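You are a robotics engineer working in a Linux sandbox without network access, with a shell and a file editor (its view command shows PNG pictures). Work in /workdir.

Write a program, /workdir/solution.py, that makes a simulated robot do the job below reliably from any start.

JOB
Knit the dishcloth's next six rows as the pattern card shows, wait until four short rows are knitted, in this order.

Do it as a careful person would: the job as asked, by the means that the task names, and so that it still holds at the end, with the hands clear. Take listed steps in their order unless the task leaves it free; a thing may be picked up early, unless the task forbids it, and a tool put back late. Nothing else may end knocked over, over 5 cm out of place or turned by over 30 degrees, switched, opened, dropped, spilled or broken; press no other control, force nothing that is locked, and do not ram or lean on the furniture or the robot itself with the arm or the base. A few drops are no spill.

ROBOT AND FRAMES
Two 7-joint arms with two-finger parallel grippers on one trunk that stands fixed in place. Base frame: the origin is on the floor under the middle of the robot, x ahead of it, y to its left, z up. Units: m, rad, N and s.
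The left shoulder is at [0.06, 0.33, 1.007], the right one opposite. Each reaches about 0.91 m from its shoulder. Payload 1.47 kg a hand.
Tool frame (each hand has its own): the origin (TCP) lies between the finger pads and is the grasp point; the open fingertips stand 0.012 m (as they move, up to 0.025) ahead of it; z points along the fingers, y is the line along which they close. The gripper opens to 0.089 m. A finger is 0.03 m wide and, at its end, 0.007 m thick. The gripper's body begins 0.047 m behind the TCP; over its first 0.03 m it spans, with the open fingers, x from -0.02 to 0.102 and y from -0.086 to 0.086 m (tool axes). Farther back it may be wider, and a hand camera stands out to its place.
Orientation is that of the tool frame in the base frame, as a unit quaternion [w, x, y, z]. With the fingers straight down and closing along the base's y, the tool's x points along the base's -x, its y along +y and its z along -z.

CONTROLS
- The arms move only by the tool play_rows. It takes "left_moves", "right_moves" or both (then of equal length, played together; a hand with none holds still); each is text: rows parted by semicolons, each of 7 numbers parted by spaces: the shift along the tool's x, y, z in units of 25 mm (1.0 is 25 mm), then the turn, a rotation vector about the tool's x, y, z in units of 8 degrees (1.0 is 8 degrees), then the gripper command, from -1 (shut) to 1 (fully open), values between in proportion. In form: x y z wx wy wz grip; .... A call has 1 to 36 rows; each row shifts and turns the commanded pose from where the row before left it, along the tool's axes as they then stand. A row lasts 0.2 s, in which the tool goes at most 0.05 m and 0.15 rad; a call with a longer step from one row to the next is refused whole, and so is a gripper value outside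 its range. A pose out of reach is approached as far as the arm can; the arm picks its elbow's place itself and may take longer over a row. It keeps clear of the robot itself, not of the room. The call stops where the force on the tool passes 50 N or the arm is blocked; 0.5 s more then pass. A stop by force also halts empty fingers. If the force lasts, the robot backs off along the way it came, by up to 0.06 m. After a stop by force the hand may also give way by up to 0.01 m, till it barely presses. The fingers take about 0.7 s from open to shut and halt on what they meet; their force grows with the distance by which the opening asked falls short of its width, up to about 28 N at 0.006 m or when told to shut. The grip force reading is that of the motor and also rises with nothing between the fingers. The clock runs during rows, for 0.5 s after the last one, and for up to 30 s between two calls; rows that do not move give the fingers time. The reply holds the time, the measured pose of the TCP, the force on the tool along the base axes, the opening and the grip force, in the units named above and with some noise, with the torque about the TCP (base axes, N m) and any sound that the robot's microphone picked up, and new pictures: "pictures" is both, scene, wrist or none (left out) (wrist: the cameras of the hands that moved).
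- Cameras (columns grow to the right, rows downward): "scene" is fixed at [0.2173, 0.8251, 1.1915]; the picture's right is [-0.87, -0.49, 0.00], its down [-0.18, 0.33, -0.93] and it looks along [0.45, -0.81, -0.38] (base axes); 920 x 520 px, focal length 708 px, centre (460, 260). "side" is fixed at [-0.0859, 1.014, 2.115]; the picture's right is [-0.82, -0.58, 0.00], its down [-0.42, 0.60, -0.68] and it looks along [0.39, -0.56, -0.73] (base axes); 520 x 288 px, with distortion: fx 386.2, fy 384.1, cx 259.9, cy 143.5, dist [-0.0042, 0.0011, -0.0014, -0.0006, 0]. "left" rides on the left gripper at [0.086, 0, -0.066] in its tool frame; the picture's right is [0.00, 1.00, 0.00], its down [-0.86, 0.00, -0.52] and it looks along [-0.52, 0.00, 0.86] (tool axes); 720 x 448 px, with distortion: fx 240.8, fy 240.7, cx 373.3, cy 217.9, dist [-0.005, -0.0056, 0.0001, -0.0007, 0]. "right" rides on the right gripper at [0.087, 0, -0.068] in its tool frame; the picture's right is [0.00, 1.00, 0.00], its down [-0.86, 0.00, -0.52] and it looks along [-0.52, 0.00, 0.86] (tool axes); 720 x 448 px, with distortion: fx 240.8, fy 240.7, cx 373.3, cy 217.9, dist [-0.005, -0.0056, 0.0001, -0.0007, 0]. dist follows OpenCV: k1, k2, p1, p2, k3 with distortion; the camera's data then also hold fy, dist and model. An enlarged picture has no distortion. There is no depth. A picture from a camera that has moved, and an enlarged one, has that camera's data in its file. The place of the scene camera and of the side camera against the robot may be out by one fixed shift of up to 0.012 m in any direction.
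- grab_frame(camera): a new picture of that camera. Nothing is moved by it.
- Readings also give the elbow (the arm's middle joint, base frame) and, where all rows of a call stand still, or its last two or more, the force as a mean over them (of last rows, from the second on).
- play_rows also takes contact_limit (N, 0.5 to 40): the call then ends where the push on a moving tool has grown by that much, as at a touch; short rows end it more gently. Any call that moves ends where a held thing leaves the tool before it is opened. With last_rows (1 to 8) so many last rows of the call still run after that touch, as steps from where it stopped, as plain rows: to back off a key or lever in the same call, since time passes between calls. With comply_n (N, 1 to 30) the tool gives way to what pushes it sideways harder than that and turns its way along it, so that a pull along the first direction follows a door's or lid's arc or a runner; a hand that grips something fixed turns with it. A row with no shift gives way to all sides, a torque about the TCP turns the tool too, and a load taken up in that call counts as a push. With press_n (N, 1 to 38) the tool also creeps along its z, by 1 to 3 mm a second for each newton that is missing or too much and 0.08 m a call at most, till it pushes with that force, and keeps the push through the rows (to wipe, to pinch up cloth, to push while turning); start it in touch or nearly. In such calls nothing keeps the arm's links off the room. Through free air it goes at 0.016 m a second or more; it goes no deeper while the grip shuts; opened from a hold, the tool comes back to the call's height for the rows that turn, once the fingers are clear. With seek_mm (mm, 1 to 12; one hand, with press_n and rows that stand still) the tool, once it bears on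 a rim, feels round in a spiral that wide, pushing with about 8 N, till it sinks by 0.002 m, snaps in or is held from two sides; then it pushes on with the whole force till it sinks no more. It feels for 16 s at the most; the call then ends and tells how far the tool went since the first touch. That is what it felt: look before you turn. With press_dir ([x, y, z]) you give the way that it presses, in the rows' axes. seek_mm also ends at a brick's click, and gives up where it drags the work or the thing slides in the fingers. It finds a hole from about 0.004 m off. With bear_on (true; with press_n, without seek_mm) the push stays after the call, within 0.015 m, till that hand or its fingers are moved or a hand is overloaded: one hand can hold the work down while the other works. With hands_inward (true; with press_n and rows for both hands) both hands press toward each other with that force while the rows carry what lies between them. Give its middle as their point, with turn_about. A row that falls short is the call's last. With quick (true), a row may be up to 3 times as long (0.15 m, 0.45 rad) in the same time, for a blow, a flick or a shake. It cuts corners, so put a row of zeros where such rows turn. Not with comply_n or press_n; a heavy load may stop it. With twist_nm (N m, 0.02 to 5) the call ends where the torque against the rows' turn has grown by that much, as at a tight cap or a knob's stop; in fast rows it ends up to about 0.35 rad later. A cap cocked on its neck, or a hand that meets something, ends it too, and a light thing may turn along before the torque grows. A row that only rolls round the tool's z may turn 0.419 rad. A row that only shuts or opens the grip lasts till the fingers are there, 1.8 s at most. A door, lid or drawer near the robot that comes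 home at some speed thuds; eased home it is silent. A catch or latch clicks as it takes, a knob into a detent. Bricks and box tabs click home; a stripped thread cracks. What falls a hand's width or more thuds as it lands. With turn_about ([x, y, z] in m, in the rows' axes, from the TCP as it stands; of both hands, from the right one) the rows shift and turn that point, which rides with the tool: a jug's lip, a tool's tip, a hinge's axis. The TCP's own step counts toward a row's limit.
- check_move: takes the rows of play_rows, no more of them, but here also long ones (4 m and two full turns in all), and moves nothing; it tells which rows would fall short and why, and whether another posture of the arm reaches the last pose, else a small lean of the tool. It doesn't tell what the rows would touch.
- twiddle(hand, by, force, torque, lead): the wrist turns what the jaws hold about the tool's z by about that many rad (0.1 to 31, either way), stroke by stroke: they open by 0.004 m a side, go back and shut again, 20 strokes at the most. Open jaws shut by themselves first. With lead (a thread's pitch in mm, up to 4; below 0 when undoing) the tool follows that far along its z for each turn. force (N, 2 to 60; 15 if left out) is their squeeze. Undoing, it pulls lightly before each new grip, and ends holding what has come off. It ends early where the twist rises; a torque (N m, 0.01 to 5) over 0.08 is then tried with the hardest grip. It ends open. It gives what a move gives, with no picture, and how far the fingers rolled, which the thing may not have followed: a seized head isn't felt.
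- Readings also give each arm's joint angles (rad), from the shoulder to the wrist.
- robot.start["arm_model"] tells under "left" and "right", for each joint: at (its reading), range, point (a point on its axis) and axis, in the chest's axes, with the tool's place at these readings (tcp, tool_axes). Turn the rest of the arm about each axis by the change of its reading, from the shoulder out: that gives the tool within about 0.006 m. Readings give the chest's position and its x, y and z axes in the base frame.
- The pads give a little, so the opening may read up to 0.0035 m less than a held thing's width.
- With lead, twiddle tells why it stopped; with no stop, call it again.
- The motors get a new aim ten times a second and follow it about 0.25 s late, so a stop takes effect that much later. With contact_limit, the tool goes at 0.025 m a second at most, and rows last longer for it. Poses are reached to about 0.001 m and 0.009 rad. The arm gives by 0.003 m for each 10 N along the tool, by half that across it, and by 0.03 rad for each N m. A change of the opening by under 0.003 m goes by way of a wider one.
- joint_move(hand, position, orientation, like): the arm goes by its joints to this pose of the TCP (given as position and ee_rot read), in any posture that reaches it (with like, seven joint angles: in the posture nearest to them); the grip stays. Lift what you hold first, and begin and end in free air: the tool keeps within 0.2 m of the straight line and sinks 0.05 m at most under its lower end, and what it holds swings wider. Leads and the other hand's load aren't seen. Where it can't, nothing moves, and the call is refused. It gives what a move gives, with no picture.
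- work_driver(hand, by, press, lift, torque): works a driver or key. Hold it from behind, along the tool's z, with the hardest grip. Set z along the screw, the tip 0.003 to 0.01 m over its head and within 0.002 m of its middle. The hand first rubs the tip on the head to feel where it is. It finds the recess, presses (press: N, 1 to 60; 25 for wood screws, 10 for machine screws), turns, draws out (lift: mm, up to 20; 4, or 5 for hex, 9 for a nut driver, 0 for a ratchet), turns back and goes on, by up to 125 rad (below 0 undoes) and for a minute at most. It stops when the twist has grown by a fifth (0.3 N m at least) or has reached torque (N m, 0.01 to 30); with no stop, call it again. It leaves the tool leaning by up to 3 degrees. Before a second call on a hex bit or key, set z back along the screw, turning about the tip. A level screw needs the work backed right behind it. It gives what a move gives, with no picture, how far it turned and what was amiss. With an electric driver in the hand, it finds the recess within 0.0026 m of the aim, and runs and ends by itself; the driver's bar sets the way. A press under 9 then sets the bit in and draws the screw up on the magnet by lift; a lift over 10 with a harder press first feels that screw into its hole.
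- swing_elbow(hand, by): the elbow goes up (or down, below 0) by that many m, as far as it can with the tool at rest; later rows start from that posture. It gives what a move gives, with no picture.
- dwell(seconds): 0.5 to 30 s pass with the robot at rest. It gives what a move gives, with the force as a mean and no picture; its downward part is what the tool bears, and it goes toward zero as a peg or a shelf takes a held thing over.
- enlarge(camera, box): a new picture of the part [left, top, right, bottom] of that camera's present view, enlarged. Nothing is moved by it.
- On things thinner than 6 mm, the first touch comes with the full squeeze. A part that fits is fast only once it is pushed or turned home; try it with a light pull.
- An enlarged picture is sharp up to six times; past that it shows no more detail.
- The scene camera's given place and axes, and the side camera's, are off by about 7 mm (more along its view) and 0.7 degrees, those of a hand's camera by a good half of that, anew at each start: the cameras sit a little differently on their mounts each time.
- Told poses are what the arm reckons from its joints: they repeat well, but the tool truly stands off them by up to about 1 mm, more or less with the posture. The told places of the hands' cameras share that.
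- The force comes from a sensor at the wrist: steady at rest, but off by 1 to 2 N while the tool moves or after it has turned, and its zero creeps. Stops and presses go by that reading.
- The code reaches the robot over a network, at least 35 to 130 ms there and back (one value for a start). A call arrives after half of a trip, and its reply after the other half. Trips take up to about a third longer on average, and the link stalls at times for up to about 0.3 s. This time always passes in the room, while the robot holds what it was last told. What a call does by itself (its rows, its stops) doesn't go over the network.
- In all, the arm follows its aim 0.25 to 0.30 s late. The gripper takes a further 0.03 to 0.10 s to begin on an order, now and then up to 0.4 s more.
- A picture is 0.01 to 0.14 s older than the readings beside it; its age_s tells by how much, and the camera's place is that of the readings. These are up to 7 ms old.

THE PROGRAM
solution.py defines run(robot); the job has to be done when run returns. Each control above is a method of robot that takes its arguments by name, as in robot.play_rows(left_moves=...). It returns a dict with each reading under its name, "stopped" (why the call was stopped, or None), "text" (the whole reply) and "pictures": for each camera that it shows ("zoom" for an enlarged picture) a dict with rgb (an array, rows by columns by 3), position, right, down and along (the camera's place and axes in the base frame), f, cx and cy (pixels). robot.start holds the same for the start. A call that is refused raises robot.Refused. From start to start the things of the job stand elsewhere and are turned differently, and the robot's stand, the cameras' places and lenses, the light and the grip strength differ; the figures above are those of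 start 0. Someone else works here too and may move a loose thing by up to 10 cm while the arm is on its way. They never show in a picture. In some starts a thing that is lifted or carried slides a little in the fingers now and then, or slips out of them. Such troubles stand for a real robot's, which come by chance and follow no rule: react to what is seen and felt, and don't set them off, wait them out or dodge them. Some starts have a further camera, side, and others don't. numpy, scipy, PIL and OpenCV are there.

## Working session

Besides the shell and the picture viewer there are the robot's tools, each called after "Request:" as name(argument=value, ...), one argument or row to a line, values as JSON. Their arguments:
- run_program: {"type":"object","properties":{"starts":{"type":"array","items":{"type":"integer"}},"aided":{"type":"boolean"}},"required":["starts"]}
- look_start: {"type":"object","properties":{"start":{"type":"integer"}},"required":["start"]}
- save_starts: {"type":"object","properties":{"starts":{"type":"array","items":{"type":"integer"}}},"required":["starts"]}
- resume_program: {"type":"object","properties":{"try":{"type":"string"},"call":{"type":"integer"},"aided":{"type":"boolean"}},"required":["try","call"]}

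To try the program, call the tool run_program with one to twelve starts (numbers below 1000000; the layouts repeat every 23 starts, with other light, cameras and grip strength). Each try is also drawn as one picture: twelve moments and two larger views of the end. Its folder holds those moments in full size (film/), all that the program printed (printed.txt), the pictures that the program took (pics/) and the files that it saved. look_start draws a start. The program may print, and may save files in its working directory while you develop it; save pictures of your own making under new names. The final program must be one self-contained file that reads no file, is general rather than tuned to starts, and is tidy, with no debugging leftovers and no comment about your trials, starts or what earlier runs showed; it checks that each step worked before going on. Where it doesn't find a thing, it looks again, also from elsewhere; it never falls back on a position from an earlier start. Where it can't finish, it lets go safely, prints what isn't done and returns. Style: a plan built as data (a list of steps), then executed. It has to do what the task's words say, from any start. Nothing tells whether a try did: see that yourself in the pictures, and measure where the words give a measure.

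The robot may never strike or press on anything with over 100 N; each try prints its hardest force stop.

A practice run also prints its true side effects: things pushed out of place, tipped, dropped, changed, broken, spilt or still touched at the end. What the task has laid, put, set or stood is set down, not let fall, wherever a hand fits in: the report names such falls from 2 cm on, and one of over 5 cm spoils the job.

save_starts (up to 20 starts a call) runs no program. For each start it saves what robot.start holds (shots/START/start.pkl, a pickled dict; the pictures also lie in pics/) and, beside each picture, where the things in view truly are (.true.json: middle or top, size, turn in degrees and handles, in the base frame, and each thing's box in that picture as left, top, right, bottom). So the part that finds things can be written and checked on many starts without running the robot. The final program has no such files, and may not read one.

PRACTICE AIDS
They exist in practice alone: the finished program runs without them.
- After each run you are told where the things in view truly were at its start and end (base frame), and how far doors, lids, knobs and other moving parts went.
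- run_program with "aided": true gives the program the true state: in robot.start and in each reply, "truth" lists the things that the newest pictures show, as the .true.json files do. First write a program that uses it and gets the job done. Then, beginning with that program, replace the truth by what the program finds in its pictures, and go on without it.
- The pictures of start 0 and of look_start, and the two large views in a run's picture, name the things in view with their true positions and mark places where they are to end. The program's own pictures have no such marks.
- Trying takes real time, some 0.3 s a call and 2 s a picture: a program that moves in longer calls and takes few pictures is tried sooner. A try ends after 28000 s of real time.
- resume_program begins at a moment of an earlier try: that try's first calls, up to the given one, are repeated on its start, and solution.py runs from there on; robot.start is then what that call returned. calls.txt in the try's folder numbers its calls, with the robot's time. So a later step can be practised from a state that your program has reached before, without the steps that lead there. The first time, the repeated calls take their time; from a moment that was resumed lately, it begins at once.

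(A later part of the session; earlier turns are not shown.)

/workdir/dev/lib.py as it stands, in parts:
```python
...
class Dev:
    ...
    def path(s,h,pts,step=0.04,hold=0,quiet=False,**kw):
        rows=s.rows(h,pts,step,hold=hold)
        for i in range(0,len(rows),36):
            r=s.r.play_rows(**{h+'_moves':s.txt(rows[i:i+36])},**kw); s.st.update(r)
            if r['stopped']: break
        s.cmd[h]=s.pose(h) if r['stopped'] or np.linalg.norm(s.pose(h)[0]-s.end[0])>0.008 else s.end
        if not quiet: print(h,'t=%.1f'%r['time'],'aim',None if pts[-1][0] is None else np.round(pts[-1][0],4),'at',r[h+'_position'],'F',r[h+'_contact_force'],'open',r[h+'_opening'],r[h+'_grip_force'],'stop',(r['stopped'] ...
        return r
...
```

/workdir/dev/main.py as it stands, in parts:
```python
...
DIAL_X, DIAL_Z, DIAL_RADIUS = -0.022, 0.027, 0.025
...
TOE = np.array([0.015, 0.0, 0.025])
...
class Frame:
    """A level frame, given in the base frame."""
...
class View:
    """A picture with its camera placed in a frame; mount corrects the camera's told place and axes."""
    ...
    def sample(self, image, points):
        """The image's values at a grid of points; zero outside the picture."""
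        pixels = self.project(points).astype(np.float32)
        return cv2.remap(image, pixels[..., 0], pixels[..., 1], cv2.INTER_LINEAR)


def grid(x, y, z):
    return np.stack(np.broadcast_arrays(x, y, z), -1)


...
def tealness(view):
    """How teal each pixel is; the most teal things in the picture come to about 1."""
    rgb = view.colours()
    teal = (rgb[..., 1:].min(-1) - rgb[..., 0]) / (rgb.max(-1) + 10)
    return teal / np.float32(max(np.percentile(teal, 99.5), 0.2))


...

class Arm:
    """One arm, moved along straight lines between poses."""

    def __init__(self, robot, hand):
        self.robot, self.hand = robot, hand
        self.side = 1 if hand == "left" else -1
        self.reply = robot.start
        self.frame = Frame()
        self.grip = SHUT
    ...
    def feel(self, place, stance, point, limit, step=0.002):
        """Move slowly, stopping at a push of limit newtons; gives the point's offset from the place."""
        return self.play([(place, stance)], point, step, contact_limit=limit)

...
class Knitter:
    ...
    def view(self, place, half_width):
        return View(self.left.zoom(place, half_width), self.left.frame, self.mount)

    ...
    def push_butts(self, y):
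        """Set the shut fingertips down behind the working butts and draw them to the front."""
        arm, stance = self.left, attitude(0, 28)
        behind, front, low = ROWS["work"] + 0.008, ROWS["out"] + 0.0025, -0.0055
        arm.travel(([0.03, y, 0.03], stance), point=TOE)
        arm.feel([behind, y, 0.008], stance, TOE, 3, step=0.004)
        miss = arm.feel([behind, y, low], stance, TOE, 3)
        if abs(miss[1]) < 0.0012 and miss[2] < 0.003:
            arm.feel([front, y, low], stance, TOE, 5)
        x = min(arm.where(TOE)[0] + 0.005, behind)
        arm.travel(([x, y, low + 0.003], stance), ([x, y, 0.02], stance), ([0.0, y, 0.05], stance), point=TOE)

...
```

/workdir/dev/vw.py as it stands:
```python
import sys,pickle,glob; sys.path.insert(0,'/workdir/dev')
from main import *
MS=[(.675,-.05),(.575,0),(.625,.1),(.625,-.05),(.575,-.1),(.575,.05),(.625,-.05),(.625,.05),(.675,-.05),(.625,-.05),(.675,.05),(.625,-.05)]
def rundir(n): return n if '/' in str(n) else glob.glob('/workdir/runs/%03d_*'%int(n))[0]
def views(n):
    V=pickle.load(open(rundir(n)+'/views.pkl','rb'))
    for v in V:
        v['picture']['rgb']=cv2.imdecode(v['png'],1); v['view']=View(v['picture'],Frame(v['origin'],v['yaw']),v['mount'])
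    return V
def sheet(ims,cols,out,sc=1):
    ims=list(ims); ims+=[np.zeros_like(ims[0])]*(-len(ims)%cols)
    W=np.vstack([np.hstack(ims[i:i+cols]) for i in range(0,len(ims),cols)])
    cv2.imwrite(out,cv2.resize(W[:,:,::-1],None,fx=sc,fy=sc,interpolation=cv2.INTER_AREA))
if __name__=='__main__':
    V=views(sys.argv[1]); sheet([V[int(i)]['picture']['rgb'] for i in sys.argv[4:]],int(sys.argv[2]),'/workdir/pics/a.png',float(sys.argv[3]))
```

View /workdir/runs/022_start48/pics/006_zoom.png

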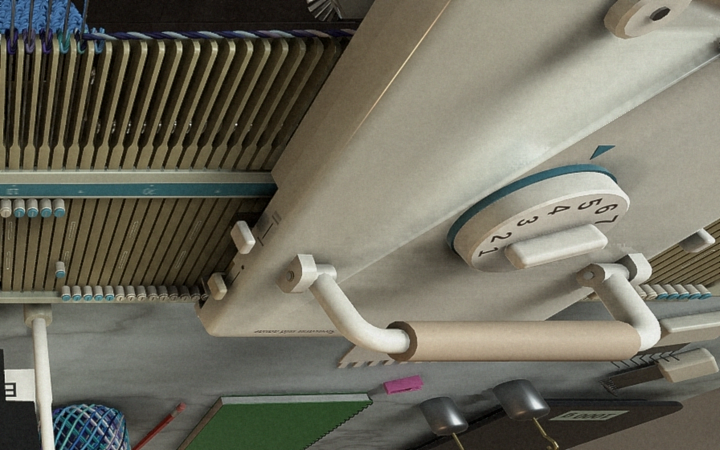

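```bash
cd /workdir && cat > dev/t_car2.py <<'EOF'
import sys,json; sys.path.insert(0,'/workdir/dev')
from vw import *
def load(p):
    d=json.load(open(p+'.json')); d={k:np.array(v) if isinstance(v,list) else v for k,v in d.items()}; d['rgb']=cv2.imread(p+'.png')[:,:,::-1].copy(); return d
def sc(view,mode):
    ys = np.arange(-0.45, 0.45, 0.0005)
    angles = np.radians(np.arange(-70, 71, 4)) + np.arctan2(view.position[1] - ys, view.position[0] - DIAL_X)[:, None]
    teal = np.clip(tealness(view) / 0.55, 0, 1)
    ring = grid(DIAL_X + DIAL_RADIUS * np.cos(angles), ys[:, None] + DIAL_RADIUS * np.sin(angles), DIAL_Z)
    if mode==0: s=np.max([view.sample(teal, ring + [0, 0, dz]).mean(1) for dz in np.linspace(-0.002, 0.002, 5)], 0)
    if mode==1: s=np.max([view.sample(teal, ring + [0, 0, dz]).reshape(len(ys),4,-1).mean(2).min(1) for dz in np.linspace(-0.006, 0.006, 13)], 0)
    if mode==2: s=np.max([view.sample(teal, ring + [dx, 0, dz]).reshape(len(ys),4,-1).mean(2).min(1) for dz in np.linspace(-0.002, 0.002, 5) for dx in (-0.002,0,0.002)], 0)
    if mode==3: s=np.max([view.sample(teal, ring + [0, 0, dz]).reshape(len(ys),4,-1).mean(2).min(1) for dz in np.linspace(-0.002, 0.002, 5)], 0)
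    y=ys[s>0.95*s.max()].mean() if s.max()>0 else 0
    return '%6.1f %.2f (%.2f)'%(y*1000,s.max(),s[np.abs(ys-y)>0.03].max())
for r in ['012_start0','013_start25','013_start27','013_start28','013_start3','013_start30','013_start33','014_start2','014_start24','014_start33','014_start4']:
    V=views('/workdir/runs/'+r); n=0
    for i,v in enumerate(V):
        if v['hw']==0.08:
            n+=1
            if n in (1,3,4): print(r,i,*[sc(v['view'],m) for m in range(4)],sep=' | ')
    v=[v for v in V if v['hw']==0.12]
    if v: print('   needle view',*[sc(v[0]['view'],m) for m in range(4)],sep=' | ')
for n in (5,6):
    v=View(load('/workdir/runs/022_start48/pics/00%d_zoom'%n),Frame([.623,.1,.8035]))
    print(*[sc(v,m) for m in range(4)],sep=' | ')
EOF
python dev/t_car2.py
```

```text
   needle view |   96.1 0.48 (0.45) |   79.1 0.33 (0.33) |   69.5 0.33 (0.31) |   46.0 0.33 (0.20)
014_start2 | 5 |  276.3 1.00 (0.03) |  276.8 1.00 (0.00) |  276.7 1.00 (0.00) |  276.8 1.00 (0.00)
014_start2 | 8 | -227.5 1.00 (0.15) | -227.5 1.00 (0.00) | -228.8 1.00 (0.00) | -227.5 1.00 (0.00)
014_start2 | 11 |  275.3 1.00 (0.03) |  275.5 1.00 (0.00) |  275.6 1.00 (0.00) |  275.5 1.00 (0.00)
   needle view |   91.6 0.37 (0.31) |   46.5 0.34 (0.12) |   50.8 0.25 (0.00) |   50.5 0.00 (0.00)
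014_start24 | 5 |  276.8 1.00 (0.06) |  276.8 1.00 (0.00) |  276.6 1.00 (0.00) |  276.8 1.00 (0.00)
014_start24 | 8 | -228.2 0.96 (0.15) | -228.2 0.90 (0.00) | -229.3 0.92 (0.00) | -228.2 0.90 (0.00)
014_start24 | 11 |  276.8 1.00 (0.06) |  276.8 1.00 (0.00) |  276.7 1.00 (0.00) |  276.8 1.00 (0.00)
   needle view |   94.7 0.40 (0.37) |   61.1 0.33 (0.33) |   46.3 0.33 (0.15) |   50.3 0.22 (0.00)
014_start33 | 5 |  276.0 0.83 (0.01) |  277.0 0.62 (0.00) |  277.0 0.62 (0.00) |  277.0 0.62 (0.00)
014_start33 | 8 | -225.3 0.86 (0.11) | -226.0 0.68 (0.00) | -227.2 0.71 (0.00) | -226.0 0.68 (0.00)
014_start33 | 11 |  276.5 0.83 (0.01) |  278.5 0.63 (0.00) |  279.5 0.65 (0.00) |  278.5 0.63 (0.00)
   needle view |   92.6 0.36 (0.32) |   40.0 0.33 (0.31) |   45.6 0.33 (0.10) |   47.3 0.16 (0.00)
014_start4 | 5 |  276.5 0.88 (0.03) |  277.0 0.62 (0.00) |  277.0 0.62 (0.00) |  277.0 0.62 (0.00)
014_start4 | 8 | -226.0 0.88 (0.14) | -227.3 0.74 (0.00) | -228.0 0.74 (0.00) | -227.3 0.74 (0.00)
014_start4 | 11 |  276.0 0.89 (0.03) |  277.0 0.67 (0.00) |  277.5 0.69 (0.00) |  277.0 0.67 (0.00)
   needle view |   95.2 0.39 (0.36) |   53.0 0.33 (0.33) |   45.5 0.33 (0.19) |   51.4 0.22 (0.00)
 268.5 0.33 (0.08) |  276.5 0.41 (0.00) |  270.0 0.01 (0.00) |    0.0 0.00 (0.00)
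  95.9 0.60 (0.53) |  118.5 0.32 (0.32) |   94.9 0.33 (0.00) |   95.9 0.32 (0.00)
```

```bash
cd /workdir && python - <<'EOF'
import re
s=open('dev/t_car2.py').read()
s=s.replace("teal = np.clip(tealness(view) / 0.55, 0, 1)","teal = np.clip(tealness(view) / [0.55,0.45,0.35,0.25][mode], 0, 1); mode=3")
open('dev/t_car3.py','w').write(s)
EOF
python dev/t_car3.py; python dev/vw.py /workdir/runs/014_start33 2 1 5 8
```

```text
   needle view |   46.0 0.33 (0.20) |   46.7 0.33 (0.21) |   46.6 0.33 (0.22) |   44.8 0.33 (0.24)
014_start2 | 5 |  276.8 1.00 (0.00) |  276.5 1.00 (0.00) |  276.3 1.00 (0.00) |  276.3 1.00 (0.00)
014_start2 | 8 | -227.5 1.00 (0.00) | -227.5 1.00 (0.00) | -227.2 1.00 (0.00) | -227.0 1.00 (0.00)
014_start2 | 11 |  275.5 1.00 (0.00) |  275.5 1.00 (0.00) |  275.3 1.00 (0.00) |  275.3 1.00 (0.00)
   needle view |   50.5 0.00 (0.00) |   50.5 0.00 (0.00) |   50.5 0.00 (0.00) |   50.5 0.00 (0.00)
014_start24 | 5 |  276.8 1.00 (0.00) |  276.8 1.00 (0.00) |  276.8 1.00 (0.00) |  276.5 1.00 (0.00)
014_start24 | 8 | -228.2 0.90 (0.00) | -228.2 0.93 (0.00) | -228.2 0.95 (0.00) | -228.2 0.98 (0.00)
014_start24 | 11 |  276.8 1.00 (0.00) |  276.8 1.00 (0.00) |  276.8 1.00 (0.00) |  276.5 1.00 (0.00)
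   needle view |   50.3 0.22 (0.00) |   49.5 0.22 (0.00) |   49.8 0.22 (0.00) |   50.8 0.22 (0.00)
014_start33 | 5 |  277.0 0.62 (0.00) |  276.8 0.72 (0.00) |  276.5 0.83 (0.00) |  276.5 0.86 (0.00)
014_start33 | 8 | -226.0 0.68 (0.00) | -226.0 0.71 (0.00) | -226.0 0.73 (0.00) | -226.0 0.75 (0.00)
014_start33 | 11 |  278.5 0.63 (0.00) |  277.5 0.68 (0.00) |  277.5 0.78 (0.00) |  277.5 0.84 (0.00)
   needle view |   47.3 0.16 (0.00) |   47.5 0.18 (0.00) |   47.5 0.20 (0.00) |   47.5 0.22 (0.00)
014_start4 | 5 |  277.0 0.62 (0.00) |  277.0 0.76 (0.00) |  277.0 0.90 (0.00) |  276.5 0.92 (0.00)
014_start4 | 8 | -227.3 0.74 (0.00) | -227.3 0.76 (0.00) | -227.3 0.79 (0.00) | -227.2 0.80 (0.00)
014_start4 | 11 |  277.0 0.67 (0.00) |  276.5 0.81 (0.00) |  276.5 0.88 (0.00) |  276.0 0.93 (0.00)
   needle view |   51.4 0.22 (0.00) |   50.3 0.23 (0.00) |   51.8 0.23 (0.00) |   51.8 0.23 (0.00)
   0.0 0.00 (0.00) |    0.0 0.00 (0.00) |    0.0 0.00 (0.00) |    0.0 0.00 (0.00)
  95.9 0.32 (0.00) |   95.5 0.33 (0.00) |   93.8 0.33 (0.00) |   94.2 0.33 (0.00)
```

View /workdir/pics/a.png

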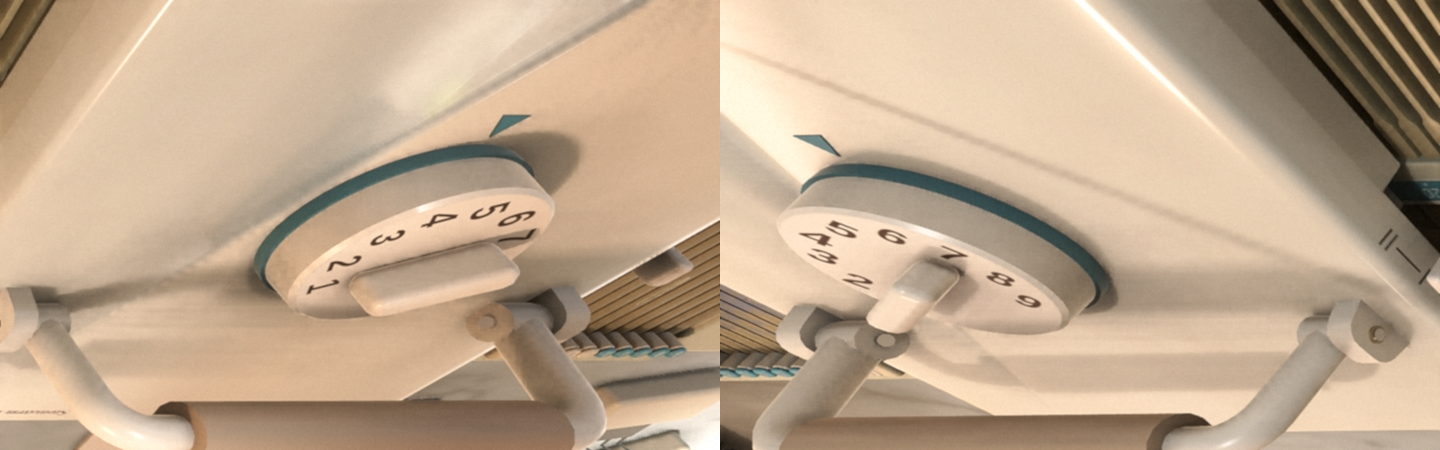

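```bash
cd /workdir && cp dev/main.py dev/main_v1.py && python - <<'EOF'
s=open('dev/main.py').read()
old=s[s.index("    teal = np.clip(tealness(view) / 0.55, 0, 1)"):s.index("class Arm:")]
new='''    teal = np.clip(tealness(view) / 0.35, 0, 1)
    ring = grid(DIAL_X + DIAL_RADIUS * np.cos(angles), ys[:, None] + DIAL_RADIUS * np.sin(angles), DIAL_Z)
    arcs = np.array([view.sample(teal, ring + [0, 0, dz]) for dz in np.linspace(-0.004, 0.004, 9)])
    quarters = arcs.reshape(len(arcs), len(ys), 4, -1).mean(-1)
    scores = quarters.min(-1).max(0)
    return float(np.median(ys[scores > 0.95 * scores.max()])) if scores.max() > 0.5 else None


'''
s=s.replace(old,new)
s=s.replace("arm.feel([front, y, low], stance, TOE, 5)","arm.feel([front, y, low], stance, TOE, 5, step=0.005)")
open('dev/main.py','w').write(s)
EOF
cat > dev/t_car4.py <<'EOF'
import sys,json; sys.path.insert(0,'/workdir/dev')
from vw import *
import main_v1
for r in ['014_start2','014_start24','014_start33','014_start4']:
    V=views('/workdir/runs/'+r)
    for i in (5,8):
        v=V[i]
        for f in (main_v1.read_carriage,read_carriage):
            o=[]
            for d in [(0,0,0),(1,0,0),(-1,0,0),(2,0,0),(-2,0,0),(3,0,0),(-3,0,0),(0,0,2),(0,0,-2),(0,0,4),(0,0,-4)]:
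                y=f(View(v['picture'],Frame(v['origin']+np.array(d)*1e-3,v['yaw']),v['mount']))
                o.append('  None' if y is None else '%6.1f'%(y*1000))
            print(r,i,*o)
EOF
python dev/t_car4.py
```

```text
014_start2 5  276.3  277.5  274.8  278.5  273.3  278.5  271.8  275.5  276.3  271.5  276.8
014_start2 5  276.3  278.0  274.8  279.3  273.0  280.3  271.3  276.3  276.3  275.8  276.3
014_start2 8 -227.5 -229.0 -225.2 -230.2 -223.2 -229.5 -222.0 -226.5 -227.5 -221.5 -228.0
014_start2 8 -227.2 -229.0 -225.2 -231.2 -223.0 -232.7 -220.7 -227.2 -227.2 -226.7 -227.2
014_start24 5  276.8  277.8  275.3  278.5  273.5  278.5  272.3  275.8  276.8  271.8  277.0
014_start24 5  276.8  278.3  275.0  279.8  273.3  280.8  271.8  276.8  276.8  276.3  276.8
014_start24 8 -228.2 -229.5 -226.0 -231.0 -224.5 -231.5 -223.0 -227.2 -228.2 -222.5 -228.7
014_start24 8 -228.2 -230.0 -226.5 -232.0 -224.5 -233.7 -222.5 -228.2 -228.2 -228.2 -228.2
014_start33 5  276.0  278.0  274.3  279.0  273.7  277.8  273.0  275.3  276.0   None  278.3
014_start33 5  276.5  278.3  275.0  280.0  273.5  281.5  272.0  276.5  276.5  276.5  276.5
014_start33 8 -225.3 -227.2 -223.3 -228.3 -223.1 -228.5 -222.0 -224.0 -226.5 -219.5 -228.0
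014_start33 8 -226.0 -227.7 -224.2 -230.0 -222.5 -231.5 -220.5 -226.0 -226.0 -225.7 -226.0
014_start4 5  276.5  278.0  274.8  278.8  273.0  277.8  272.0  275.8  276.5   None  276.8
014_start4 5  277.0  278.5  275.5  279.8  274.3  281.0  272.5  277.0  277.0  276.0  277.0
014_start4 8 -226.0 -227.5 -224.0 -229.2 -222.7 -229.7 -222.7 -224.7 -226.2 -220.2 -228.0
014_start4 8 -227.5 -229.0 -225.2 -230.5 -223.0 -232.7 -221.5 -227.5 -227.5 -226.5 -227.5
```

```bash
cd /workdir && cat dev/main.py dev/hooks.py > solution.py
```

```text
(no output)
```

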